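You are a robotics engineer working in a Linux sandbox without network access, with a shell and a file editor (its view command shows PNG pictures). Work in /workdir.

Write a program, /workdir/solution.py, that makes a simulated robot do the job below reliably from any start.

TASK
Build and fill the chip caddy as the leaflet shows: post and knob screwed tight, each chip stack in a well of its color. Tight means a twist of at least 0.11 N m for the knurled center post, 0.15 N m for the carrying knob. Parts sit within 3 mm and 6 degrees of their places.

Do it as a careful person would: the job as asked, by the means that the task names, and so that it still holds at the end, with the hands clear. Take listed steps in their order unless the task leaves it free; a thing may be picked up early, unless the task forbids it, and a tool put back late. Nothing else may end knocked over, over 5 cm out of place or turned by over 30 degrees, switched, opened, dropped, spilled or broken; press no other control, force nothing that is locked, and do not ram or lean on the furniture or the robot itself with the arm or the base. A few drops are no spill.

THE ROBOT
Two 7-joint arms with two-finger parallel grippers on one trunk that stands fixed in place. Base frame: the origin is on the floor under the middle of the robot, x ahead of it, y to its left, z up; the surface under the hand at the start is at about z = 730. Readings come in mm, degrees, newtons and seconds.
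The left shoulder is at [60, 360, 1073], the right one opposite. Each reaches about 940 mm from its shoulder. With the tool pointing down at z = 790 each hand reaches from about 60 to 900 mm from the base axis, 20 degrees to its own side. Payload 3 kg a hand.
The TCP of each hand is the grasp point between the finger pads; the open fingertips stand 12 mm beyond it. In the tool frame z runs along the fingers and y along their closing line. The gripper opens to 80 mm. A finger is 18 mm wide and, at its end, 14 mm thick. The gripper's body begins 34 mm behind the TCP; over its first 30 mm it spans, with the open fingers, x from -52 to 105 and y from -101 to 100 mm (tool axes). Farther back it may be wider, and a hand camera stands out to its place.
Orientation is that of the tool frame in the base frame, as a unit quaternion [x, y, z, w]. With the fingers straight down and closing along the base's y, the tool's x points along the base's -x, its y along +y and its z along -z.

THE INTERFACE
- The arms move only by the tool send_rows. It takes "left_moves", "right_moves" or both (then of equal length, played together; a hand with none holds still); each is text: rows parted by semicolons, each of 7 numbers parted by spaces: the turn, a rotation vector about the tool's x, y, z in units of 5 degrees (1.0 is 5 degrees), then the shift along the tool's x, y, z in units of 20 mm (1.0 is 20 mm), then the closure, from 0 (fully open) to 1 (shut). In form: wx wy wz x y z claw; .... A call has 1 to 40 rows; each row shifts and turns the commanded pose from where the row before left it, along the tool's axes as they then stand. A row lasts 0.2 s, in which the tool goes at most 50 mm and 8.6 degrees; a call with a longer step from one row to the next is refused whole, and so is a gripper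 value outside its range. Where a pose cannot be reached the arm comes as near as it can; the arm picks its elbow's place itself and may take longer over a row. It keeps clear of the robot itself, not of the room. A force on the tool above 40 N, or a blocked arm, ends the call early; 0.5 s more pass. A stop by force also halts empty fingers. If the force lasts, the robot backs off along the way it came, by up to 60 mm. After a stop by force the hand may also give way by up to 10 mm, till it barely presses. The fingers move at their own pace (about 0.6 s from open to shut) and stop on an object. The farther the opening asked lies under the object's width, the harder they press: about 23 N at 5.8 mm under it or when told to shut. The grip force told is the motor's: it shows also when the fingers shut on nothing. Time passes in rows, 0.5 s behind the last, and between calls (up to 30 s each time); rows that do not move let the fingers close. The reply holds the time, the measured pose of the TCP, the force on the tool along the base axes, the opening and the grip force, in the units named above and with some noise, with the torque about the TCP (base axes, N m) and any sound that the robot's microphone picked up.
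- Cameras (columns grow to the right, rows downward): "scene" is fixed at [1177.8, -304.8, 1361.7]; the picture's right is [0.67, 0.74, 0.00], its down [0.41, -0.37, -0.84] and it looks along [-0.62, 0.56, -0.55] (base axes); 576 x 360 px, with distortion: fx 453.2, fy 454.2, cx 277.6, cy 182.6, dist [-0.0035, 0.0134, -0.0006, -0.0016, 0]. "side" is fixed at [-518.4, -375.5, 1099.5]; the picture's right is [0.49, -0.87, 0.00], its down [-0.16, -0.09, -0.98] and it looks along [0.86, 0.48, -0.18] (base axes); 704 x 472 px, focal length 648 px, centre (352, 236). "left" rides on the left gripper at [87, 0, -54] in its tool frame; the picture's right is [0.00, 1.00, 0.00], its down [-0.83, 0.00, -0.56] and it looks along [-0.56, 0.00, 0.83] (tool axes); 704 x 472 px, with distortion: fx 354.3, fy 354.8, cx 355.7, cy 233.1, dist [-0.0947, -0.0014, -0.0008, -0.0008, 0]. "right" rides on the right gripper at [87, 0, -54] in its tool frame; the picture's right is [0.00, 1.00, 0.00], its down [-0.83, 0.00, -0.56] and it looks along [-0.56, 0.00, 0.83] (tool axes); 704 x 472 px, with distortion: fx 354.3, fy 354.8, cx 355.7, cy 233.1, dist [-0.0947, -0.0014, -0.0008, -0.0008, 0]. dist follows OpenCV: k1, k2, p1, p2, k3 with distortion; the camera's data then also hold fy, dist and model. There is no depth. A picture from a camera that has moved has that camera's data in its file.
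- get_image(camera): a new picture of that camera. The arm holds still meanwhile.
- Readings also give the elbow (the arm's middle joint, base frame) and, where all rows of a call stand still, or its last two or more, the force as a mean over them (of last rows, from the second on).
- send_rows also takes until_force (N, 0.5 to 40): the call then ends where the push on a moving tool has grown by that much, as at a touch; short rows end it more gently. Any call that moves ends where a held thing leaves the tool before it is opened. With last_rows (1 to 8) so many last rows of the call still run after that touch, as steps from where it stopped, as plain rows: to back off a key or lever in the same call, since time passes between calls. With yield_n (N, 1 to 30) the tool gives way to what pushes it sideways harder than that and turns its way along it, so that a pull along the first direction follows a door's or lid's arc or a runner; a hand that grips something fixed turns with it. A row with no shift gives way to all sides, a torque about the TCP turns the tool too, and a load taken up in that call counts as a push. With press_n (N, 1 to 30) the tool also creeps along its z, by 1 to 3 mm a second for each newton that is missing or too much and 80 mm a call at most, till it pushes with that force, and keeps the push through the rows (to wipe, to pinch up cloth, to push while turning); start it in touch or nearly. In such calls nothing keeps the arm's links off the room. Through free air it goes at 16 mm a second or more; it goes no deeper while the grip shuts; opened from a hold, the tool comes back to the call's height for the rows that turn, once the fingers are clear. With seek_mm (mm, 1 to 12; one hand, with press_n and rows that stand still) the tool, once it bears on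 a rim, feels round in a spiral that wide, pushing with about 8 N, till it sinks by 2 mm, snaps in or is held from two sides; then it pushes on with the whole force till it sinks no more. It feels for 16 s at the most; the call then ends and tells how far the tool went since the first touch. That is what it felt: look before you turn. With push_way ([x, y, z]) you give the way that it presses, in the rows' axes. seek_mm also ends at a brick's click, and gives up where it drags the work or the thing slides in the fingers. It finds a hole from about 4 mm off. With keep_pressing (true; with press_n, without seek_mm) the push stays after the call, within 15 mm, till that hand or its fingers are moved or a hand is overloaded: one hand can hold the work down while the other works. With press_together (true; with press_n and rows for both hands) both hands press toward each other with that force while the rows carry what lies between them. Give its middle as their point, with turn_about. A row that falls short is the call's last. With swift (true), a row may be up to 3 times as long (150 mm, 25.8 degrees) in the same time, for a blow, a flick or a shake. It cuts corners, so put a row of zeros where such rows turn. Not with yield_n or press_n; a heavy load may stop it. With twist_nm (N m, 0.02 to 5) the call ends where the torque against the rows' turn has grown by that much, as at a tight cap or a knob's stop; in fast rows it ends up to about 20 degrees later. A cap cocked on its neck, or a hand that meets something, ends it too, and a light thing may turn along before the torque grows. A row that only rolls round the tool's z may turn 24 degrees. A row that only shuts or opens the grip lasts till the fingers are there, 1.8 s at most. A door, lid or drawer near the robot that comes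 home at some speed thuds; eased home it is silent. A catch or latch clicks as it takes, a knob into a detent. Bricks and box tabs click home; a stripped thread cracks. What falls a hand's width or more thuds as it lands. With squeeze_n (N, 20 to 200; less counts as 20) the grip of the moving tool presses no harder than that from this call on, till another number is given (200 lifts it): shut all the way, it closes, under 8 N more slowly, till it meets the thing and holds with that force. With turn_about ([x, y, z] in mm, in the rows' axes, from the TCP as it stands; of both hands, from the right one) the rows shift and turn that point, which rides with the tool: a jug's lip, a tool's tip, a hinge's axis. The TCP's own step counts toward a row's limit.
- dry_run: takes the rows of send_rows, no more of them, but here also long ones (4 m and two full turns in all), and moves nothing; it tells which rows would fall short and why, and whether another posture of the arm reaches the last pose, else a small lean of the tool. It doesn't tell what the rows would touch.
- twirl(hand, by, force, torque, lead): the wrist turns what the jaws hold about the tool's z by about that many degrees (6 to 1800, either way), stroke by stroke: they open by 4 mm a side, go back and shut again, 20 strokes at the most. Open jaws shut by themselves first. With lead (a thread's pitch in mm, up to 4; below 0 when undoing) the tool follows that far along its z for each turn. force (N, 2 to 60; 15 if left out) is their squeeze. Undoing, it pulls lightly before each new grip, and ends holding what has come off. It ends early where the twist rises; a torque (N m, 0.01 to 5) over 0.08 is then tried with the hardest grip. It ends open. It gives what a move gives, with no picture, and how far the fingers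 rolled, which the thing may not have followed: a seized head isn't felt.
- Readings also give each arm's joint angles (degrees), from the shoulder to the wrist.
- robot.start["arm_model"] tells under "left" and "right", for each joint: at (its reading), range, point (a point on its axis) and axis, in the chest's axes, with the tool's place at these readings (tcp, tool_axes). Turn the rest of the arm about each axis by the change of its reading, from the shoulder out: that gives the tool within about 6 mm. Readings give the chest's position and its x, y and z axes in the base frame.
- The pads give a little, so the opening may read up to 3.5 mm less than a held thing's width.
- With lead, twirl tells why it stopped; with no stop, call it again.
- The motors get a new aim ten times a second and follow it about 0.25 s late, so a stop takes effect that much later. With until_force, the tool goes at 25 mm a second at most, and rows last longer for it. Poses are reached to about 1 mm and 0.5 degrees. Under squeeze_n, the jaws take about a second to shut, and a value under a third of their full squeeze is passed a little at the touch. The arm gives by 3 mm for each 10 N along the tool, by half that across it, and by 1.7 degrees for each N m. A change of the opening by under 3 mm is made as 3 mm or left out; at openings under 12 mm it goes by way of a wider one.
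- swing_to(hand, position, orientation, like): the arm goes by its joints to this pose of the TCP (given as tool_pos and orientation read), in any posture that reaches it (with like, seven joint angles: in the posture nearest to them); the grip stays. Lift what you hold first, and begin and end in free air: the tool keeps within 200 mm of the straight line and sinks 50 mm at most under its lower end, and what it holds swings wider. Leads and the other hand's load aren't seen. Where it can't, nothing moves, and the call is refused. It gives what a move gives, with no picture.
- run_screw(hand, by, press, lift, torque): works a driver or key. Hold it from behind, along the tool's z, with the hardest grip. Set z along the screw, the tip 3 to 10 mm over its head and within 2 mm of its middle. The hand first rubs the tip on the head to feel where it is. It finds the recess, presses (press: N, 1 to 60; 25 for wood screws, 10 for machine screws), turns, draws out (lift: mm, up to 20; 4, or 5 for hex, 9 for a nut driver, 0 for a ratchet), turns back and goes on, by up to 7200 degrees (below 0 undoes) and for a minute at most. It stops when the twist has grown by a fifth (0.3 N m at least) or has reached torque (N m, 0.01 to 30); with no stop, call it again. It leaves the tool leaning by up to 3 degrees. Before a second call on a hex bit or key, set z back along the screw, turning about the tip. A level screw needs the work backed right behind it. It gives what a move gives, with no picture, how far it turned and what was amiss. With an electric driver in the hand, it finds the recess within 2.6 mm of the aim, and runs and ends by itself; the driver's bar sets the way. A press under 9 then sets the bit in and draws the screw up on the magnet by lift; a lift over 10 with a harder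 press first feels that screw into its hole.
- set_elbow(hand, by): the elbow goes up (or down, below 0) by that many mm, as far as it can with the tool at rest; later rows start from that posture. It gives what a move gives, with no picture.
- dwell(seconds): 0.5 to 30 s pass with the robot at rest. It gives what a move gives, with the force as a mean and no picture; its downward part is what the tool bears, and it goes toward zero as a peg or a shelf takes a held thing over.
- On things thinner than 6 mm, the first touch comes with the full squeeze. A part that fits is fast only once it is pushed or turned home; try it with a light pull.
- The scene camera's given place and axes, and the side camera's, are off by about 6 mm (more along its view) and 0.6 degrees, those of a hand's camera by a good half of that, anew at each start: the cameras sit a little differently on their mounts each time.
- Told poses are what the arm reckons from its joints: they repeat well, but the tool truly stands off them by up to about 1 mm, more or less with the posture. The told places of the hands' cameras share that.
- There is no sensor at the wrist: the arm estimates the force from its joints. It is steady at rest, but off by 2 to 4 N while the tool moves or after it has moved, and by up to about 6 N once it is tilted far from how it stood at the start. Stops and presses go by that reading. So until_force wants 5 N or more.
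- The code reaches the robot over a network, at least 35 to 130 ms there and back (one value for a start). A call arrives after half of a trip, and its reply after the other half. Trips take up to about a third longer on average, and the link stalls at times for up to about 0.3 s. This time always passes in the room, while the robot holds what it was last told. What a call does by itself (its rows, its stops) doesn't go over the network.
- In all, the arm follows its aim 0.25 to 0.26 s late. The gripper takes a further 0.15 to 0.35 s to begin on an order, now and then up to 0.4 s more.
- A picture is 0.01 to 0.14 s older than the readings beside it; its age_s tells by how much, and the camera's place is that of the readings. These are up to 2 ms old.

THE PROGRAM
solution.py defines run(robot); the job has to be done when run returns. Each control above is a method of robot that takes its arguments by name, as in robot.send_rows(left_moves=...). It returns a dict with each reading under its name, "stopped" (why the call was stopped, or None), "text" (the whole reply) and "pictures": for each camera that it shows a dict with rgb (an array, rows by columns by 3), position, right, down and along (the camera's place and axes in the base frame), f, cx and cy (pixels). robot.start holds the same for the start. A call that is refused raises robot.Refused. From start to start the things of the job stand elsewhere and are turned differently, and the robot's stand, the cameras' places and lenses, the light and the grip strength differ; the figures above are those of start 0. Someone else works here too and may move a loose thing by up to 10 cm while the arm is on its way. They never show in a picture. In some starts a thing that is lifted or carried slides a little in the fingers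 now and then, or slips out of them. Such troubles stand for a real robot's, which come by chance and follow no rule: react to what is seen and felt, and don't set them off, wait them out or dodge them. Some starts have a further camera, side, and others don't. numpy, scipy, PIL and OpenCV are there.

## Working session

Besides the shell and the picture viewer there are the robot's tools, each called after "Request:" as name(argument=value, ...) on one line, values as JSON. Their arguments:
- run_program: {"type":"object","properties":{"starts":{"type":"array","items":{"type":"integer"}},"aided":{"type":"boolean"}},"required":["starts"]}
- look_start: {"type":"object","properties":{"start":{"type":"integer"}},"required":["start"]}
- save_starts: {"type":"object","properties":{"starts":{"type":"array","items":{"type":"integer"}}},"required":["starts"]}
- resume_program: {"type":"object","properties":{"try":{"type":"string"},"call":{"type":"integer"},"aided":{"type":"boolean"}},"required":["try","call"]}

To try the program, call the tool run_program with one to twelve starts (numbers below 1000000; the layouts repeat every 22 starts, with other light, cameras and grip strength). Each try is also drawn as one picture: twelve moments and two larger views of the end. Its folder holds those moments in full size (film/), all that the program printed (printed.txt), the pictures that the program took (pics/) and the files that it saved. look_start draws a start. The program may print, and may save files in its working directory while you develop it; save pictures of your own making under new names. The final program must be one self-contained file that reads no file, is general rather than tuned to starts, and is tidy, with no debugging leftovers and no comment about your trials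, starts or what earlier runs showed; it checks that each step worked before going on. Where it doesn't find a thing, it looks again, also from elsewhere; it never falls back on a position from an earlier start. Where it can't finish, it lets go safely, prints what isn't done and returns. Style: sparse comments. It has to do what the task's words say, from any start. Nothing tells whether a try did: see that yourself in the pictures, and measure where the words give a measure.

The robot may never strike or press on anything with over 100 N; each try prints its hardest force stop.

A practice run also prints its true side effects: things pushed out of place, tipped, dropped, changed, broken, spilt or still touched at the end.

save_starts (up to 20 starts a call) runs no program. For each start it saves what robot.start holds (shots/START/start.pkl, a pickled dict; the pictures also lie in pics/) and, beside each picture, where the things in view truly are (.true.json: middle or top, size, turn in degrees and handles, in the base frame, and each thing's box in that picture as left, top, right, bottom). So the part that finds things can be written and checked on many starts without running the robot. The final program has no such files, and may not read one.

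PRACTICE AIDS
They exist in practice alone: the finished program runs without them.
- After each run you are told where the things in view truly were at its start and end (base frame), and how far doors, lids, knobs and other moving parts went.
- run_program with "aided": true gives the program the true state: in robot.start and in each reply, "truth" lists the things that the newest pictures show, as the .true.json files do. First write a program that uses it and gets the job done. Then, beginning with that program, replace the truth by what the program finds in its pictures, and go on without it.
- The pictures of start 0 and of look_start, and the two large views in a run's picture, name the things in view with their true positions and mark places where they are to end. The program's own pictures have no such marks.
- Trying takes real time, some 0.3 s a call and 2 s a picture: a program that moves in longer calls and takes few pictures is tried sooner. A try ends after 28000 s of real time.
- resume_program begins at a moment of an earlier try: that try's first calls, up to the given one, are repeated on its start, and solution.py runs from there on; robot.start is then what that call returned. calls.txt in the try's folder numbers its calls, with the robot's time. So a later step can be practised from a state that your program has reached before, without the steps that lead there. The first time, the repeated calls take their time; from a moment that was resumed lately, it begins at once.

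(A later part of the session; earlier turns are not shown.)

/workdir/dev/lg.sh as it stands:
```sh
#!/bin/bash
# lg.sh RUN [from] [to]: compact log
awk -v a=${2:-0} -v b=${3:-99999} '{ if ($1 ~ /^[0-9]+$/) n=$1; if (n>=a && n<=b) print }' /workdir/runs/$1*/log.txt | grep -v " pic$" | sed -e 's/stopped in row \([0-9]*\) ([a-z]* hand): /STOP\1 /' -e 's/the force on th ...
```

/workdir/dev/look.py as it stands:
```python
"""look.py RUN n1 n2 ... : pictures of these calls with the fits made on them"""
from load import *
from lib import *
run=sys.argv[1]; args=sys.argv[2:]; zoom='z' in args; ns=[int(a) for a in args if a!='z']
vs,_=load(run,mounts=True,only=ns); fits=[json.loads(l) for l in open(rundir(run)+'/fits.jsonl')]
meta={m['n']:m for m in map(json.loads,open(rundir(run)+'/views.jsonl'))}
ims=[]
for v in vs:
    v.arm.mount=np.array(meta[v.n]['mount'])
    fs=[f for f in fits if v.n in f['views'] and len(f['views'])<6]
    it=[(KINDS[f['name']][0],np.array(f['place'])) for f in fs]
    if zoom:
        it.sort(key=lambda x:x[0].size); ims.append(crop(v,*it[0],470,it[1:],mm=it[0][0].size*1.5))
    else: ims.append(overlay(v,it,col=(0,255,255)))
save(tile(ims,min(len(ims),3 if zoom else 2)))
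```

View /workdir/v/m.png

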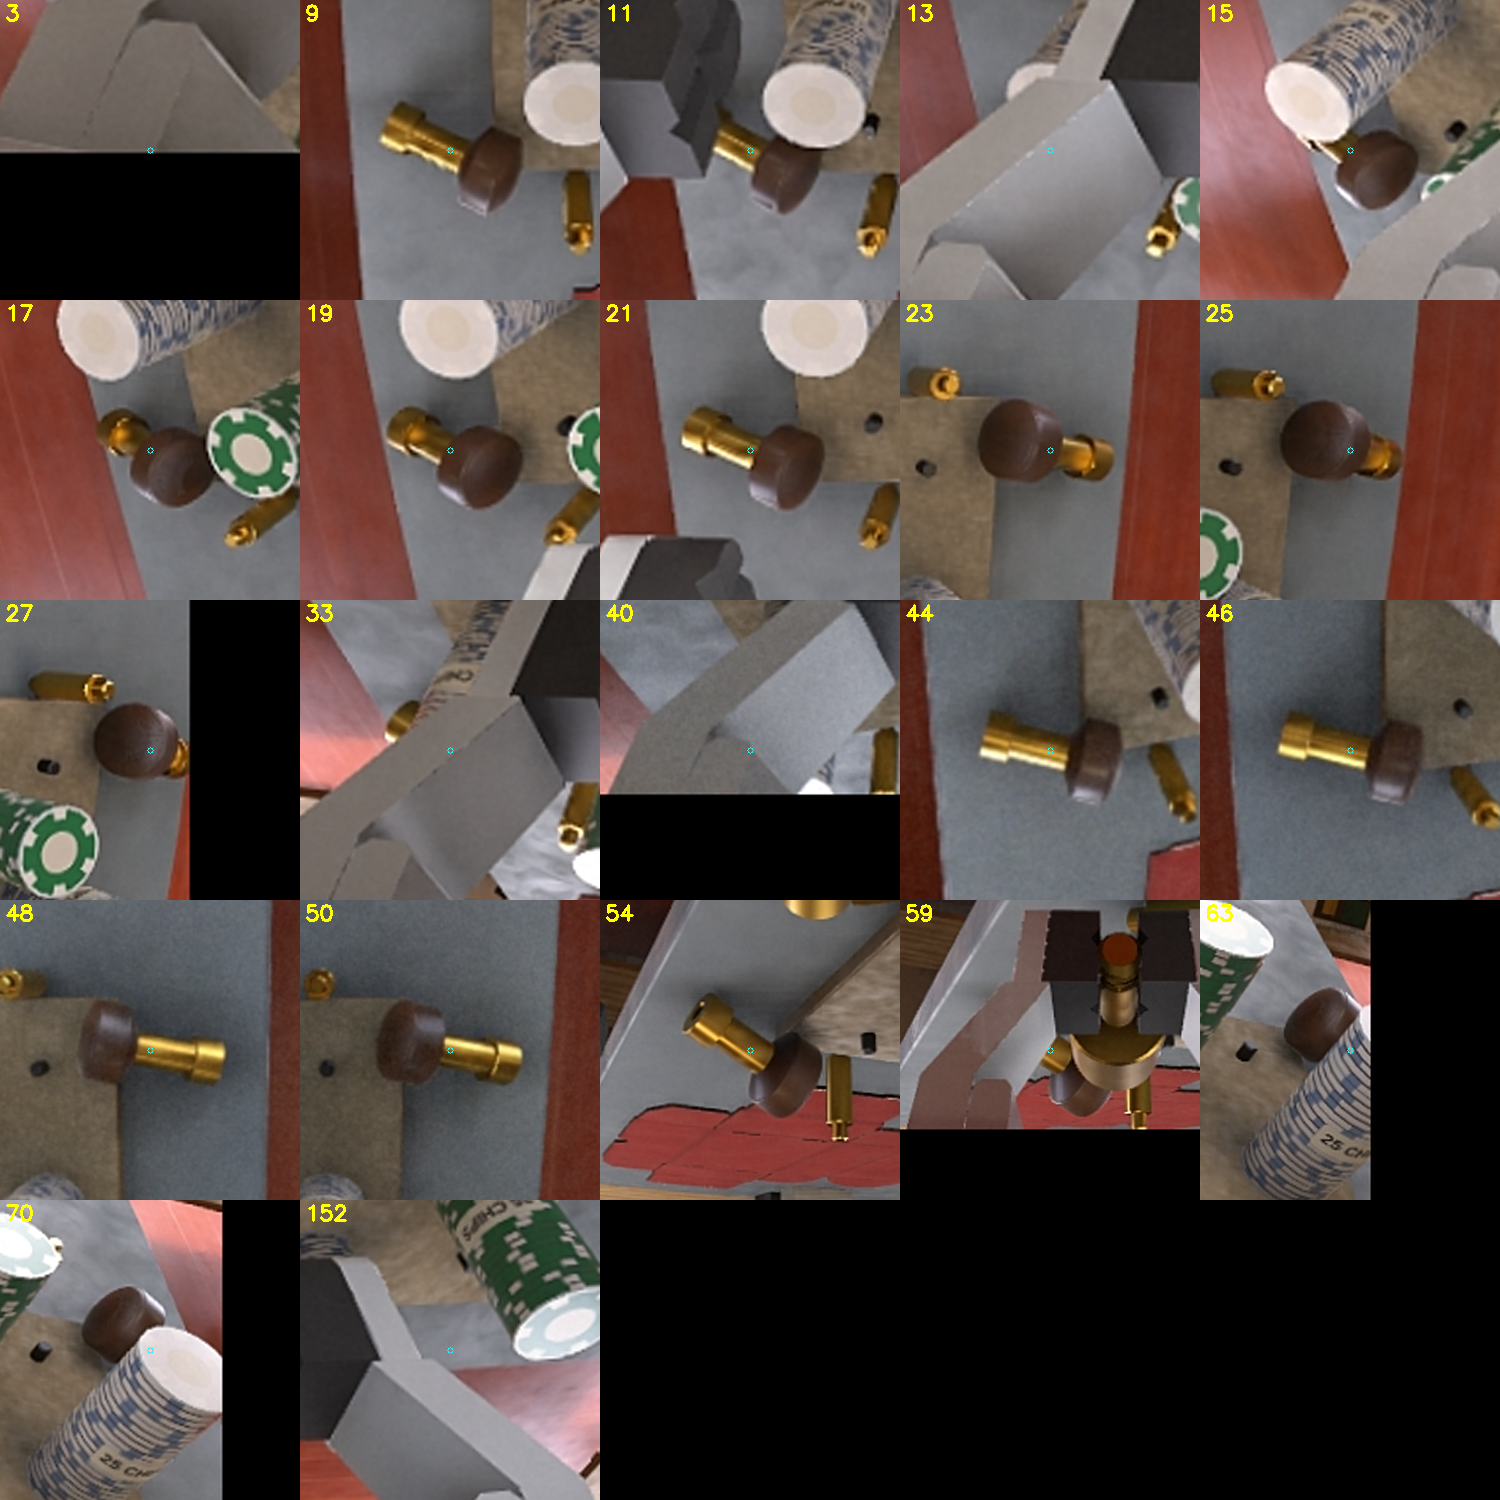

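View /workdir/runs/029_start48/film/03_150s.png

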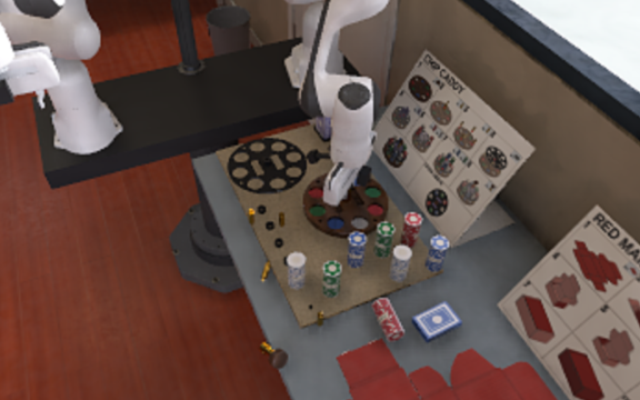

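```bash
cd /workdir; for r in 45 46 47 48; do echo == $r; grep -E "^(TAKE|TROUBLE|   LOWER|CHECK)" runs/029_start$r/log.txt | sed 's/  */ /g' | awk '/^CHECK/{c=$2; next} {print c, $0}' | grep -v "LOWER True" | cut -c1-150; done
```

```text
== 45
50 TAKE post [757.4 -35.5 751.4] tilt74 right cost7.8 lean-90 h47 tilts 16/0 -> spot [536. 48. 751.3]
69 TAKE post [535.4 48.9 751.3] tilt90 left cost6.4 lean75 h47 tilts 15/75 -> seat [587.2 204.1 794.1]
69 TROUBLE the post did not stay where it was put ['advance', 'put', 'confirm']
153 TAKE post [583.2 233. 765.6] tilt106 left cost4.7 lean-82 h12 tilts 24/8 -> spot [536. 48. 751.3]
153  LOWER False off=[-0. -0.8 20.2]
153  LOWER False off=[-0.4 -0.9 20.1]
191 TAKE post [535.4 49.3 751.3] tilt90 left cost6.8 lean76 h58 tilts 14/76 -> seat [587.3 204.2 794.2]
191 TROUBLE the caddy is no longer where it was ['advance', 'put']
270 TAKE post [509. 48.2 774.1] tilt0 left cost1.2 lean0 h58 tilts 0/0 -> seat [612.7 220.5 794.2]
348 TAKE pillar [674.7 -30.7 765.1] tilt0 left cost2.8 lean15 h37 tilts 15/15 -> seat [574.7 307.4 778.7]
366 TAKE pillar [671.8 7.4 765.1] tilt0 left cost2.4 lean0 h34 tilts 0/0 -> seat [651.8 133.9 778.9]
385 TAKE pillar [539.2 -23.7 765.1] tilt0 left cost3.6 lean0 h37 tilts 0/0 -> seat [700. 259. 778.5]
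403 TAKE pillar [715.9 -29.8 746.4] tilt90 right cost9.9 lean58 h25 tilts 32/58 -> seat [526.6 181.7 778.1]
462 TAKE plate [369.2 76.1 751.6] tilt0 left cost2.1 lean0 h16 tilts 0/0 -> seat [613.8 221.8 808.4]
484 TAKE deck [312.2 269.2 784.1] tilt0 right cost4.5 lean-0 h75 tilts 15/15 -> seat [613.5 191. 794.9]
484  LOWER False off=[ 1.4 -1.3 69.8]
579 TAKE deck [332.4 221.1 784.1] tilt0 right cost5.3 lean-0 h80 tilts 30/30 -> seat [611.4 250.8 795. ]
599 TAKE red stack [750. 292. 781.1] tilt0 left cost1.7 lean0 h76 tilts 0/0 -> seat [558.8 164.8 791.8]
619 TAKE white stack [823.4 219.9 781.1] tilt0 left cost1.9 lean0 h70 tilts 0/0 -> seat [535.4 218.1 792. ]
644 TAKE white stack [750.5 76.6 781.1] tilt0 left cost2.0 lean0 h70 tilts 0/0 -> seat [691.6 222.6 791.9]
661 TAKE red stack [823.5 148.5 781.1] tilt0 left cost3.4 lean0 h76 tilts 0/0 -> seat [667.5 277. 791.5]
678 TAKE blue stack [750.4 148.4 781.1] tilt0 left cost2.0 lean0 h76 tilts 0/0 -> seat [557.3 273.5 792.1]
696 TAKE blue stack [823.4 292.3 781.1] tilt0 left cost3.1 lean0 h76 tilts 0/0 -> seat [670.7 166.8 791.9]
719 TAKE green stack [750.2 220.3 781.1] tilt0 left cost4.3 lean0 h76 tilts 0/0 -> seat [611.4 298.3 792. ]
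743 TAKE green stack [842.5 80.4 781.1] tilt0 left cost6.1 lean15 h76 tilts 15/15 -> seat [616.2 142.6 791.6]
760 TAKE knob [838.5 -42.1 751.8] tilt69 right cost6.9 lean-100 h54 tilts 31/20 -> spot [440. 96. 755.7]
780 TAKE knob [438.5 94.5 755.8] tilt81 left cost4.7 lean-30 h51 tilts 51/30 -> seat [613.3 220.7 851.5]
== 46
50 TAKE post [752.7 -45.7 774.4] tilt0 left cost2.7 lean-15 h47 tilts 15/15 -> seat [587.8 154.2 794.4]
130 TAKE pillar [518. -45.6 765.4] tilt0 left cost1.2 lean0 h34 tilts 0/0 -> seat [624.5 66.1 778.8]
154 TAKE pillar [600.8 -54.2 765.4] tilt0 left cost0.9 lean0 h34 tilts 0/0 -> seat [500.2 117.9 778.8]
173 TAKE pillar [691.1 -45.4 765.4] tilt0 left cost1.7 lean0 h34 tilts 0/0 -> seat [552.4 241.8 778.8]
195 TAKE pillar [ 697.6 -114.2 737.6] tilt90 right cost6.8 lean100 h34 tilts 10/10 -> spot [ 476. -132. 737.6]
217 TAKE pillar [ 475.7 -132.2 737.6] tilt90 right cost9.6 lean64 h34 tilts 26/64 -> spot [ 476. -132. 756.4]
236 TAKE pillar [ 477.9 -132.9 756.6] tilt5 left cost2.2 lean0 h34 tilts 5/0 -> seat [676.3 190. 779. ]
258 TAKE plate [370.1 26.4 751.8] tilt0 left cost1.3 lean0 h16 tilts 0/0 -> seat [588.5 153.8 808. ]
277 TAKE deck [411.1 219.1 784.4] tilt0 left cost1.5 lean0 h75 tilts 30/30 -> seat [588.8 183.5 795.7]
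294 TAKE deck [313. 219.3 784.4] tilt0 right cost2.8 lean0 h80 tilts 0/0 -> seat [588.6 124. 795.7]
314 TAKE red stack [750.8 242.2 781.4] tilt0 left cost1.5 lean0 h70 tilts 0/0 -> seat [643. 208.5 793.3]
333 TAKE white stack [824. 170.1 781.4] tilt0 left cost2.4 lean-15 h76 tilts 15/15 -> seat [665.9 153.6 792.8]
358 TAKE red stack [850.1 92.2 781.4] tilt0 left cost2.7 lean15 h70 tilts 15/15 -> seat [532.4 98. 793.2]
383 TAKE white stack [ 608.3 -150.5 750.4] tilt90 left cost4.9 lean-52 h70 tilts 38/52 -> seat [509.9 152.5 792.6]
432 TAKE green stack [751.1 170.3 781.4] tilt0 left cost1.7 lean0 h76 tilts 0/0 -> seat [587.2 231.7 792.4]
452 TAKE blue stack [751. 98.6 781.4] tilt0 left cost1.6 lean0 h70 tilts 0/0 -> seat [643.8 98.3 792.8]
452 TROUBLE the blue stack slipped out of the hand ['advance', 'put', 'travel', 'go', 'move', 'send', 'call']
504 TAKE blue stack [754.2 99. 781.4] tilt0 left cost2.2 lean0 h76 tilts 0/0 -> seat [643.4 97.8 792.5]
522 TAKE blue stack [824.3 242.1 781.4] tilt0 left cost2.9 lean0 h70 tilts 0/0 -> seat [532.6 208.1 792.6]
539 TAKE green stack [852.5 15. 781.4] tilt0 left cost7.3 lean25 h70 tilts 25/25 -> seat [588.4 75.5 792.7]
569 TAKE knob [824.1 -48. 771.9] tilt0 right cost3.8 lean-30 h51 tilts 30/30 -> seat [587.5 152.4 851.9]
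== 47
50 TAKE pillar [712.9 26. 765.7] tilt0 left cost3.3 lean0 h34 tilts 0/0 -> spot [272. -96. 756.7]
69 TAKE post [749.5 23.7 751.9] tilt90 left cost3.2 lean-90 h18 tilts 0/0 -> spot [608. 24. 751.9]
69  LOWER False off=[ 2.1 0.4 19.7]
69  LOWER False off=[-0.1 0.6 19.6]
69 TROUBLE the post did not go into its place ['advance', 'put']
162 TAKE post [486.4 -84.7 742.9] tilt90 left cost6.9 lean64 h47 tilts 26/64 -> seat [590.8 199.3 794.7]
162 TROUBLE the post slipped out of the hand ['advance', 'take', 'go', 'move', 'send', 'call']
222 TAKE post [484.7 -81.3 742.9] tilt90 left cost7.9 lean64 h58 tilts 26/64 -> seat [590.7 198.7 794.9]
318 TAKE pillar [518.4 -0.3 765.7] tilt0 left cost1.5 lean0 h25 tilts 0/0 -> seat [555.8 284.1 779.6]
336 TAKE pillar [270.5 -98.4 756.7] tilt0 left cost2.0 lean0 h37 tilts 0/0 -> seat [681.1 233.8 779.7]
355 TAKE pillar [627.4 -76.2 737.9] tilt90 right cost9.6 lean75 h34 tilts 15/75 -> seat [630.3 108.9 779.7]
355 TROUBLE the pillar is no longer where it was ['advance', 'take', 'reach_for']
419 TAKE pillar [555.7 -94.3 737.9] tilt90 right cost13.0 lean70 h34 tilts 20/70 -> seat [629.9 108.3 779.7]
444 TAKE pillar [799. 73.5 765.7] tilt0 left cost13.8 lean52 h37 tilts 52/52 -> seat [505.6 159.9 779.4]
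464 TAKE plate [371.9 73.4 752.2] tilt0 left cost2.2 lean0 h16 tilts 0/0 -> seat [592.9 196. 809.1]
486 TAKE deck [415.1 266.3 784.7] tilt0 left cost2.9 lean0 h80 tilts 30/30 -> seat [592.5 226.4 796.8]
504 TAKE deck [300.2 318.5 784.7] tilt0 right cost5.5 lean0 h80 tilts 0/0 -> seat [592.5 166.7 797.1]
525 TAKE red stack [755.2 285.1 781.7] tilt0 left cost1.5 lean0 h76 tilts 0/0 -> seat [537.4 140.2 793.7]
543 TAKE red stack [826.8 140.1 781.7] tilt0 left cost3.1 lean15 h70 tilts 15/15 -> seat [646.1 251.9 793.8]
560 TAKE white stack [859.8 208.5 781.7] tilt0 left cost4.0 lean15 h70 tilts 15/15 -> seat [670.3 197.1 793.7]
586 TAKE white stack [ 762.2 -104.2 750.7] tilt90 right cost10.0 lean58 h76 tilts 32/58 -> seat [514.6 195.8 792.9]
607 TAKE green stack [754.6 213.4 781.7] tilt0 left cost1.7 lean0 h76 tilts 0/0 -> seat [593.3 117.4 794.1]
625 TAKE blue stack [850.7 301.2 781.7] tilt0 left cost3.0 lean30 h64 tilts 30/30 -> seat [536.6 251.4 794.3]
651 TAKE blue stack [754. 141.3 781.7] tilt0 left cost5.3 lean0 h64 tilts 0/0 -> seat [647. 141.8 793.4]
670 TAKE green stack [845.8 62. 781.7] tilt0 left cost6.9 lean25 h76 tilts 25/25 -> seat [589.8 274.2 793.1]
708 TAKE knob [864.5 -10.8 752.6] tilt69 right cost8.4 lean-12 h54 tilts 57/12 -> seat [591.9 196.9 853.1]
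708 TROUBLE the knob slipped out of the hand ['advance', 'put', 'travel', 'go', 'move', 'send', 'call']
769 TROUBLE there is no way to bring the knob to its place ['advance', 'next_move']
== 48
50 TAKE post [671.1 -97.8 741.7] tilt90 left cost9.8 lean75 h58 tilts 15/75 -> seat [582.9 196. 793.5]
154 TAKE pillar [581. 24. 764.5] tilt0 left cost0.8 lean0 h34 tilts 0/0 -> seat [496.3 157.3 778. ]
176 TAKE pillar [544.8 -40.7 764.5] tilt0 left cost1.1 lean0 h34 tilts 0/0 -> seat [544. 282.8 778. ]
194 TAKE white stack [745.5 -5.7 780.5] tilt0 left cost1.8 lean15 h54 tilts 15/15 -> spot [524. 48. 780.5]
194 TROUBLE the knob is no longer where it was ['advance', 'take', 'reach_for', 'check_surroundings']
246 TAKE white stack [745.8 -5.9 780.5] tilt0 left cost2.2 lean0 h76 tilts 0/0 -> spot [308. -84. 771.5]
264 TAKE pillar [862.3 -0.3 755.5] tilt0 right cost11.9 lean58 h37 tilts 58/58 -> seat [621.7 109.6 778.4]
291 TAKE pillar [687.4 -63.4 736.8] tilt90 right cost17.9 lean-45 h37 tilts 45/45 -> spot [548. -24. 764.5]
294 TAKE pillar [686.7 -65.8 737.9] tilt94 left cost15.3 lean-100 h37 tilts 6/10 -> spot [536. 36. 745.7]
314 TAKE pillar [538.2 33.5 745.8] tilt90 right cost8.1 lean64 h34 tilts 26/64 -> spot [548. -24. 764.5]
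334 TAKE pillar [550.5 -22.8 764.8] tilt5 left cost2.3 lean0 h34 tilts 5/0 -> seat [669.4 235.4 778.6]
354 TAKE plate [366.4 66.4 751. ] tilt0 left cost1.8 lean0 h16 tilts 0/0 -> seat [583.1 196. 807.3]
354 TROUBLE the plate slipped out of the hand ['advance', 'put', 'travel', 'go', 'move', 'send', 'call']
421 TAKE plate [366.4 65.3 751. ] tilt0 left cost1.9 lean0 h16 tilts 0/0 -> seat [582.9 196.2 807.8]
442 TAKE deck [405.7 259.5 783.5] tilt0 left cost2.9 lean0 h75 tilts 30/30 -> seat [582.2 226.4 794.9]
459 TAKE deck [307.4 258.6 783.5] tilt0 right cost4.3 lean0 h68 tilts 0/0 -> seat [584.2 166.6 795. ]
477 TAKE white stack [307.8 -83.4 771.5] tilt0 left cost1.0 lean0 h70 tilts 0/0 -> seat [660.5 198.3 792.5]
500 TAKE red stack [745.5 285.3 780.5] tilt0 left cost1.1 lean0 h70 tilts 0/0 -> seat [530.3 139.7 791.7]
528 TAKE white stack [819.2 213.6 780.5] tilt0 left cost2.2 lean0 h70 tilts 0/0 -> seat [505.4 194.5 792.2]
547 TAKE red stack [917.1 132.3 749.5] tilt90 left cost14.1 lean-64 h64 tilts 27/64 -> spot [344. 12. 780.5]
566 TAKE red stack [344.8 12.5 780.5] tilt0 left cost1.5 lean0 h70 tilts 0/0 -> seat [636.7 253.7 792.2]
584 TAKE blue stack [746.8 141.3 780.5] tilt0 left cost1.8 lean0 h76 tilts 0/0 -> seat [641.2 144.1 792.1]
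601 TAKE green stack [746.1 213.4 780.5] tilt0 left cost1.6 lean0 h76 tilts 0/0 -> seat [581.4 275.2 791.8]
619 TAKE blue stack [828.5 304.1 780.5] tilt0 left cost3.4 lean0 h76 tilts 0/0 -> seat [526.7 250.2 791.9]
636 TAKE green stack [796.4 55.6 780.5] tilt0 left cost5.7 lean15 h76 tilts 15/15 -> seat [585.9 118.8 791.8]
653 TROUBLE the knob was not found ['advance']
703 TROUBLE the knob was not found ['advance']
751 TROUBLE the knob was not found ['advance']
```

```bash
cd /workdir; W=175 dev/lg.sh 029_start45 50 97 | grep -v "^ [0-9]* . swing"; echo ......; W=175 dev/lg.sh 029_start45 152 290 | grep -v "^ [0-9]* . swing"
```

```text
 seated post False q0.09 col0.09 c=[587.3 203.4 806.6] tilt2.2 moved=[ 0.2 -0.7 12.5] 2.2deg err=
CHECKPOINT 50 clock 146
TAKE post [757.4 -35.5 751.4] tilt74 right cost7.8 lean-90 h47 tilts 16/0 -> spot [536. 48. 751.3]
 52 r n2 t99 p=[756.2 -25.1 827.4] F=[0.7, 0.1, 1.8] w=80.0/0.0 (2s)
 there post True q0.82 col0.92 c=[757.2 -34.9 751.4] tilt73.9 moved=[-0.3 0.6 0. ] 0.2deg err=
 54 r n1 t100 p=[755.1 -23.8 829.1] F=[1.6, -0.4, -0.3] w=17.4/0.1 (1s)
 55 r n20 U t105 p=[754.9 -23.4 757.1] F=[-0.2, 0.5, 2.0] w=17.4/0.0 (4s)
 56 r n1 t106 p=[754.9 -23.4 757. ] F=[0.5, 0.8, 1.1] w=7.2/25.8 (2s)
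 57 r n4 t108 p=[754.9 -23.8 791.8] F=[0.4, -0.3, -1.0] w=7.2/26.1 (3s)
 load post True q0.91 col0.78 c=[756.4 -36.2 785.3] tilt74.7 moved=[-0.8 -1. -0.9] 1.0deg err=
 59 r n3 t109 p=[755.3 -23.8 855.4] F=[-1.0, 1.6, -1.9] w=7.2/25.7 (2s)
 61 r n5 t113 p=[526.8 56.5 773.9] F=[0.0, 2.1, 0.1] w=7.2/25.9 (3s)
 load post True q0.86 col0.92 c=[536.1 46. 771.1] tilt91.0 moved=[-0.3 -0.1 -0.3] 0.3deg err=
 63 r n1 t115 p=[527.8 58.8 759.3] F=[-0.5, 0.7, -0.6] w=7.2/26.0 (2s)
 64 r n1 t116 p=[526.2 59.3 758.3] F=[1.5, 0.0, 0.0] w=7.2/26.0 (1s)
 65 r n6 U t118 p=[526.3 58.7 753.4] F=[-0.5, 0.3, 0.0] w=7.2/26.0 STOP6 touch (4s)
 LOWER True off=[-0.1 0.1 -0.8]
 66 r n1 t120 p=[525.7 57.9 752.6] F=[0.0, 1.2, -0.1] w=13.3/0.0 (4s)
 67 r n5 t122 p=[525.1 58.3 823.1] F=[1.1, 1.2, -2.1] w=13.3/0.0 (2s)
 68 r n1 t124 p=[525.3 58. 822.8] F=[1.1, 1.2, -1.8] w=80.0/0.0 (2s)
 there post True q0.83 col0.88 c=[535.4 48.9 751.3] tilt90.0 moved=[-0.5 0.7 0.7] 0.4deg err=
CHECKPOINT 69 clock 232
TAKE post [535.4 48.9 751.3] tilt90 left cost6.4 lean75 h47 tilts 15/75 -> seat [587.2 204.1 794.1]
 70 r n2 t125 p=[525.8 57.1 855.4] F=[2.2, 0.9, 0.3] w=80.0/0.1 (2s)
 73 l n3 t133 p=[525.9 58.8 824.6] F=[0.1, 0.8, 0.7] w=80.0/0.2 (1s)
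 there post True q0.82 col0.75 c=[536. 48.5 751.3] tilt90.0 moved=[ 0.7 -0.3 0. ] 0.4deg err=
 75 l n1 t134 p=[526.3 57.5 824.6] F=[-0.2, 0.6, 0.2] w=17.7/0.0 (1s)
 76 l n20 U t139 p=[526.1 57.7 755.1] F=[0.5, 1.0, -0.6] w=17.7/0.1 (4s)
 77 l n1 t140 p=[526.1 57.9 755. ] F=[1.1, 0.9, -0.4] w=7.5/25.9 (2s)
 78 l n4 t142 p=[525.8 58.1 789.5] F=[0.0, 0.8, -1.3] w=7.5/25.8 (4s)
 load post True q0.65 col0.59 c=[535. 49.4 777.3] tilt63.2 moved=[-0.8 0.7 -8.4] 26.6deg err=
 80 l n10 t145 p=[ 525. 57.7 1060.5] F=[0.1, 0.8, -1.9] w=7.5/25.6 (5s)
 83 l n12 t153 p=[585. 202.5 840.8] F=[2.6, 0.0, -2.1] w=7.5/25.6 (7s)
 load post True q0.37 col0.63 c=[593.7 205.8 834.8] tilt36.7 moved=[-2.4 -2.7 6.5] 10.3deg err=
 caddy base True q0.77 col0.30 c=[587.8 203.5 756. ] tilt0.0 moved=[ 0.6 -0.6 -0.1] 0.0deg err=
 85 l n3 t155 p=[584.6 202. 910.3] F=[3.3, -0.1, -1.8] w=7.5/25.9 (2s)
 87 l n4 t159 p=[582.8 202.2 837.2] F=[1.3, 0.0, -1.6] w=7.5/26.5 (3s)
 load post True q0.79 col0.84 c=[584.8 201.7 818.3] tilt9.0 moved=[-2.7 -1.2 -8.3] 9.0deg err=
 caddy base True q0.76 col0.54 c=[587.7 203.9 756. ] tilt0.0 moved=[-0. 0.4 -0. ] 0.0deg err=
 89 l n2 t161 p=[582.2 202.8 880.6] F=[1.5, 0.7, -2.0] w=7.5/25.8 (2s)
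 91 l n2 t164 p=[583.2 203.5 845.6] F=[2.5, -1.2, -1.3] w=7.5/26.2 (3s)
 load post True q0.27 col0.80 c=[588.2 204.1 827.4] tilt0.1 moved=[0. 0. 0.] 0.0deg err=
 caddy base True q0.77 col0.51 c=[587.9 203.9 756.2] tilt0.0 moved=[ 0.1 -0. 0.2] 0.0deg err=
 93 l n1 t165 p=[582.1 203.9 830. ] F=[2.0, 0.3, -1.2] w=7.5/26.1 (2s)
 94 l n1 t166 p=[583.1 203.2 829.5] F=[2.3, 0.7, -0.8] w=7.5/26.0 (1s)
 95 l n14 U t170 p=[582.6 203.2 811.1] F=[1.2, 0.5, 0.4] w=7.5/26.5 STOP14 touch (6s)
 LOWER True off=[-0.3 -0.1 -1.3]
 96 l n1 t171 p=[582.7 203.3 811.2] F=[1.1, 0.4, 0.9] w=13.3/0.0 (3s)
 97 l n5 t173 p=[582.8 203.2 881.7] F=[1.8, -0.9, -1.0] w=13.3/0.0 (3s)
......
 seated post False q0.13 col0.18 c=[587.5 205.9 803.8] tilt1.6 moved=[0.2 1.7 9.6] 1.6deg err=
 seated post False q0.13 col0.18 c=[587.5 205.9 803.8] tilt1.6 moved=[0.2 1.7 9.6] 1.6deg err=
CHECKPOINT 153 clock 456
TAKE post [583.2 233. 765.6] tilt106 left cost4.7 lean-82 h12 tilts 24/8 -> spot [536. 48. 751.3]
 156 l n1 t291 p=[564.1 235.5 844.8] F=[-0.1, -0.3, -0.2] w=80.0/0.1 (1s)
 there post True q0.62 col0.70 c=[583.2 232.7 764.8] tilt106.3 moved=[-0. -0.3 -0.8] 0.7deg err=
 158 l n1 t292 p=[562.7 234.4 844.9] F=[0.8, -0.8, 0.6] w=33.1/0.0 (2s)
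 159 l n20 U t297 p=[562.8 234.2 775.8] F=[-0.5, 0.6, 1.8] w=33.1/0.0 STOP20 touch (6s)
 160 l n1 t298 p=[562.9 234.6 775.9] F=[0.1, 1.9, 1.9] w=23.2/25.9 (4s)
 161 l n4 t300 p=[562.9 234.4 811.3] F=[-0.9, -0.3, -1.6] w=23.2/26.1 (3s)
 load post True q0.78 col0.73 c=[583.2 232.1 800.5] tilt106.6 moved=[ 0. -0.4 0.3] 0.4deg err=
 163 l n2 t301 p=[563.5 235.2 854.9] F=[-0.2, 1.9, -0.9] w=23.2/25.9 (3s)
 165 l n5 t306 p=[535.7 26.3 775.1] F=[-0.2, 0.2, -0.1] w=23.2/26.4 (5s)
 load post True q0.84 col0.92 c=[535.3 48.7 770.1] tilt90.2 moved=[-0.6 -0.2 -0.5] 0.2deg err=
 167 l n1 t307 p=[535.5 26.4 759.6] F=[-1.5, 1.4, -1.1] w=23.2/25.8 (2s)
 168 l n1 t308 p=[535.2 24.7 760. ] F=[-0.8, 2.1, -0.3] w=23.2/26.1 (2s)
 169 l n6 U t309 p=[535.2 24.6 759.9] F=[-1.1, 2.5, 1.2] w=23.2/26.1 STOP3 touch (6s)
 170 l n6 U t311 p=[535.2 24.9 759.8] F=[-1.3, 2.5, 1.8] w=23.2/25.7 STOP4 touch (7s)
 171 l n2 t312 p=[535.5 24.5 776. ] F=[-0.5, 0.6, -1.1] w=23.2/26.3 (4s)
 LOWER False off=[-0. -0.8 20.2]
 172 l n3 t313 p=[534.4 24. 855.9] F=[0.3, 0.6, -0.7] w=23.2/26.1 (3s)
 174 l n4 t316 p=[535.4 25.9 776.1] F=[-0.2, 0.6, -1.9] w=23.2/26.5 (3s)
 load post True q0.85 col0.92 c=[535.8 47.7 771.6] tilt90.2 moved=[-0.1 -0.9 0. ] 0.1deg err=
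 176 l n1 t317 p=[535.8 25. 760.3] F=[-0.4, 1.9, -0.3] w=23.2/25.8 (3s)
 177 l n6 U t318 p=[535.7 25. 760.3] F=[-0.4, 2.1, 0.9] w=23.2/26.3 STOP4 touch (6s)
 178 l n6 U t320 p=[535.8 24.8 760.2] F=[-0.4, 1.7, 1.2] w=23.2/25.9 STOP4 touch (8s)
 179 l n2 t321 p=[535.1 24.4 775.8] F=[-0.4, 1.0, -1.1] w=23.2/26.1 (3s)
 LOWER False off=[-0.4 -0.9 20.1]
 180 l n3 t322 p=[535.1 25.3 854.9] F=[-0.2, 0.3, -2.1] w=23.2/26.7 (3s)
 182 l n5 t324 p=[536.1 25.3 774.8] F=[-0.4, 0.6, -0.8] w=23.2/26.1 (3s)
 load post True q0.84 col0.92 c=[535.6 47.1 770.9] tilt90.2 moved=[-0.8 -0.9 0.7] 0.1deg err=
 184 l n1 t326 p=[535.5 24.6 760.2] F=[-3.1, 3.9, 5.9] w=23.2/25.5 (2s)
 185 l n1 t326 p=[535.3 25.5 760.2] F=[-1.1, 0.1, -0.1] w=23.2/26.3 (4s)
 186 l n6 U t328 p=[535.1 25.8 759. ] F=[0.0, 0.6, -1.3] w=23.2/25.8 STOP3 touch (7s)
 187 l n5 U t330 p=[535.5 25.6 755.5] F=[0.1, 1.0, 0.6] w=23.2/26.5 STOP5 touch (8s)
 LOWER True off=[-0.1 0.2 -0.1]
 188 l n1 t331 p=[535.5 25.7 755.4] F=[0.0, 0.7, 0.8] w=29.0/0.0 (6s)
 189 l n5 t333 p=[535.1 25.8 824.9] F=[0.1, 0.6, -0.7] w=29.0/0.0 (3s)
 190 l n1 t334 p=[535.3 25.8 824.9] F=[0.0, 0.4, -0.2] w=80.0/0.0 (1s)
 there post True q0.82 col0.68 c=[535.4 49.3 751.3] tilt90.0 moved=[-0.6 1.1 0.1] 0.1deg err=
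CHECKPOINT 191 clock 641
TAKE post [535.4 49.3 751.3] tilt90 left cost6.8 lean76 h58 tilts 14/76 -> seat [587.3 204.2 794.2]
 192 l n2 t341 p=[535.1 25.8 855.5] F=[-1.6, -0.1, -0.7] w=80.0/0.0 (6s)
 194 l n2 t347 p=[535.8 73.7 824.7] F=[-0.3, 1.5, 0.8] w=80.0/0.1 (3s)
 there post True q0.77 col0.83 c=[535. 49.2 751.3] tilt90.0 moved=[-0.4 -0.1 -0. ] 0.4deg err=
 196 l n1 t349 p=[534.8 73.5 824.9] F=[-0.2, 1.4, 0.3] w=17.4/0.1 (2s)
 197 l n20 U t354 p=[535. 74. 753.2] F=[-0.9, 1.3, 0.7] w=17.4/0.2 (6s)
 198 l n1 t355 p=[535.2 74.1 753.2] F=[-0.6, 1.6, 0.3] w=7.2/26.4 (4s)
 199 l n4 t357 p=[534.5 73.9 787.7] F=[0.1, 1.3, -1.3] w=7.2/26.4 (3s)
 load post True q0.38 col0.37 c=[534.5 51.2 768.2] tilt75.7 moved=[ 0.2 2.2 -17.6] 14.3deg err=
 201 l n8 t359 p=[ 534.7 74.3 1000.8] F=[-1.5, 0.3, -1.4] w=7.2/25.7 (4s)
 203 l n5 t365 p=[584.8 203. 852.8] F=[3.0, 0.5, -0.8] w=7.2/25.5 (3s)
 load post True q0.25 col0.36 c=[604.4 207.9 830.5] tilt15.1 moved=[0. 0. 0.] 0.0deg err=
 caddy base False q0.08 col0.33 c=[587.3 204.2 756.2] tilt0.0 moved=[0. 0. 0.] 0.0deg err=
 caddy base False q0.12 col0.33 c=[587.3 204.2 756.2] tilt0.0 moved=[0. 0. 0.] 0.0deg err=
TROUBLE the caddy is no longer where it was ['advance', 'put']
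 205 l n1 t366 p=[584.9 203.4 855.2] F=[3.1, 0.6, -1.8] w=7.2/26.2 (2s)
 207 l n2 t369 p=[522.1 48.3 821.1] F=[2.2, 0.3, -1.5] w=7.2/26.3 (2s)
 load post True q0.18 col0.35 c=[535.9 48.2 794.3] tilt0.1 moved=[0. 0. 0.] 0.0deg err=
 209 l n1 t370 p=[522.6 48.3 804.3] F=[2.9, 0.6, -1.8] w=7.2/26.2 (2s)
 210 l n5 U t372 p=[522.9 48.1 800.5] F=[2.4, 0.2, 0.7] w=7.2/26.6 STOP5 touch (3s)
 LOWER True off=[ 0.6 -0. -0.4]
 211 l n1 t374 p=[522.9 48.1 800.5] F=[2.6, 0.0, 0.8] w=13.3/0.1 (2s)
 212 l n5 t375 p=[522.1 48.3 870.3] F=[2.3, 1.4, -1.2] w=13.3/0.0 (2s)
 213 l n1 t377 p=[522.1 48.1 870.2] F=[2.2, 1.4, -1.2] w=79.5/0.1 (1s)
 there post False q0.04 col0.00 c=[536.5 48. 773.6] tilt0.2 moved=[0. 0. 0.] 0.0deg err=
 there post False q0.14 col0.08 c=[536.5 48. 773.6] tilt0.2 moved=[0. 0. 0.] 0.0deg err=
 221 l n3 t392 p=[536.6 48. 930.8] F=[-1.5, 1.3, 0.5] w=79.5/0.0 (1s)
 caddy base False q0.10 col0.46 c=[587.3 204.2 756.2] tilt0.0 moved=[0. 0. 0.] 0.0deg err=
 there post False q0.12 col0.04 c=[536.5 48. 773.6] tilt0.2 moved=[0. 0. 0.] 0.0deg err=
 seated post False q0.10 col0.09 c=[613.1 221.9 803.8] tilt3.7 moved=[0.5 1.4 9.6] 3.7deg err=
CHECKPOINT 270 clock 846
TAKE post [509. 48.2 774.1] tilt0 left cost1.2 lean0 h58 tilts 0/0 -> seat [612.7 220.5 794.2]
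 there post True q0.83 col0.94 c=[509. 48.4 774.1] tilt0.0 moved=[0. 0.2 0. ] 0.0deg err=
 274 l n1 t484 p=[508.8 48.2 870.6] F=[-0.7, 0.5, 0.7] w=18.0/0.1 (1s)
 275 l n20 U t489 p=[509.1 48.6 800.5] F=[-0.6, -0.4, -0.4] w=18.0/0.0 (3s)
 276 l n1 t490 p=[509. 48.7 800.4] F=[-0.8, -0.2, -0.4] w=7.5/26.3 (2s)
 277 l n4 t492 p=[509.3 48.1 835.9] F=[0.6, -0.5, -1.1] w=7.5/25.7 (2s)
 load post True q0.88 col0.93 c=[508.9 48.6 809.8] tilt0.8 moved=[-0.4 0.8 0.2] 0.8deg err=
 279 l n1 t493 p=[509.5 49. 855. ] F=[-0.2, -0.4, -2.0] w=7.5/25.5 (2s)
 281 l n1 t496 p=[612.3 221.2 854.8] F=[0.4, -0.2, -1.1] w=7.5/26.3 (2s)
 load post True q0.81 col0.81 c=[611.8 221. 828.6] tilt0.4 moved=[ 0.5 -0.1 -0. ] 0.6deg err=
 caddy base True q0.78 col0.56 c=[613.1 220.7 755.8] tilt0.0 moved=[ 0.5 0.3 -0.4] 0.0deg err=
 283 l n1 t498 p=[614.1 220.7 836.3] F=[-1.0, 1.2, -0.6] w=7.5/26.5 (1s)
 284 l n1 t498 p=[613. 220.9 837.4] F=[-0.7, 1.2, -0.7] w=7.5/25.7 (1s)
 285 l n14 U t501 p=[613. 221.3 826.3] F=[-1.8, 1.1, -0.3] w=7.5/25.9 STOP11 touch (5s)
 LOWER True off=[-0.6 0.4 6.2]
 286 l n1 t502 p=[613. 221.3 826.3] F=[-1.6, 0.7, -0.1] w=13.3/0.0 (2s)
 287 l n5 t504 p=[612.6 221.2 896.6] F=[-1.2, 0.7, -1.5] w=13.3/0.1 (1s)
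 288 l n1 t506 p=[612.6 221.2 896.4] F=[-1.2, 0.7, -1.5] w=80.0/0.1 (1s)
 caddy base True q0.79 col0.61 c=[612.9 220.8 755.7] tilt0.0 moved=[-0.3 0.1 -0.1] 0.0deg err=
 seated post True q0.75 col0.68 c=[613. 220.8 798.5] tilt0.4 moved=[0.2 0. 4.8] 0.4deg err=
CHECKPOINT 289 clock 902
```

```bash
cd /workdir/dev; python3 look.py 029_start45 79 84 88 92 200 204
```

```text
(no output)
```

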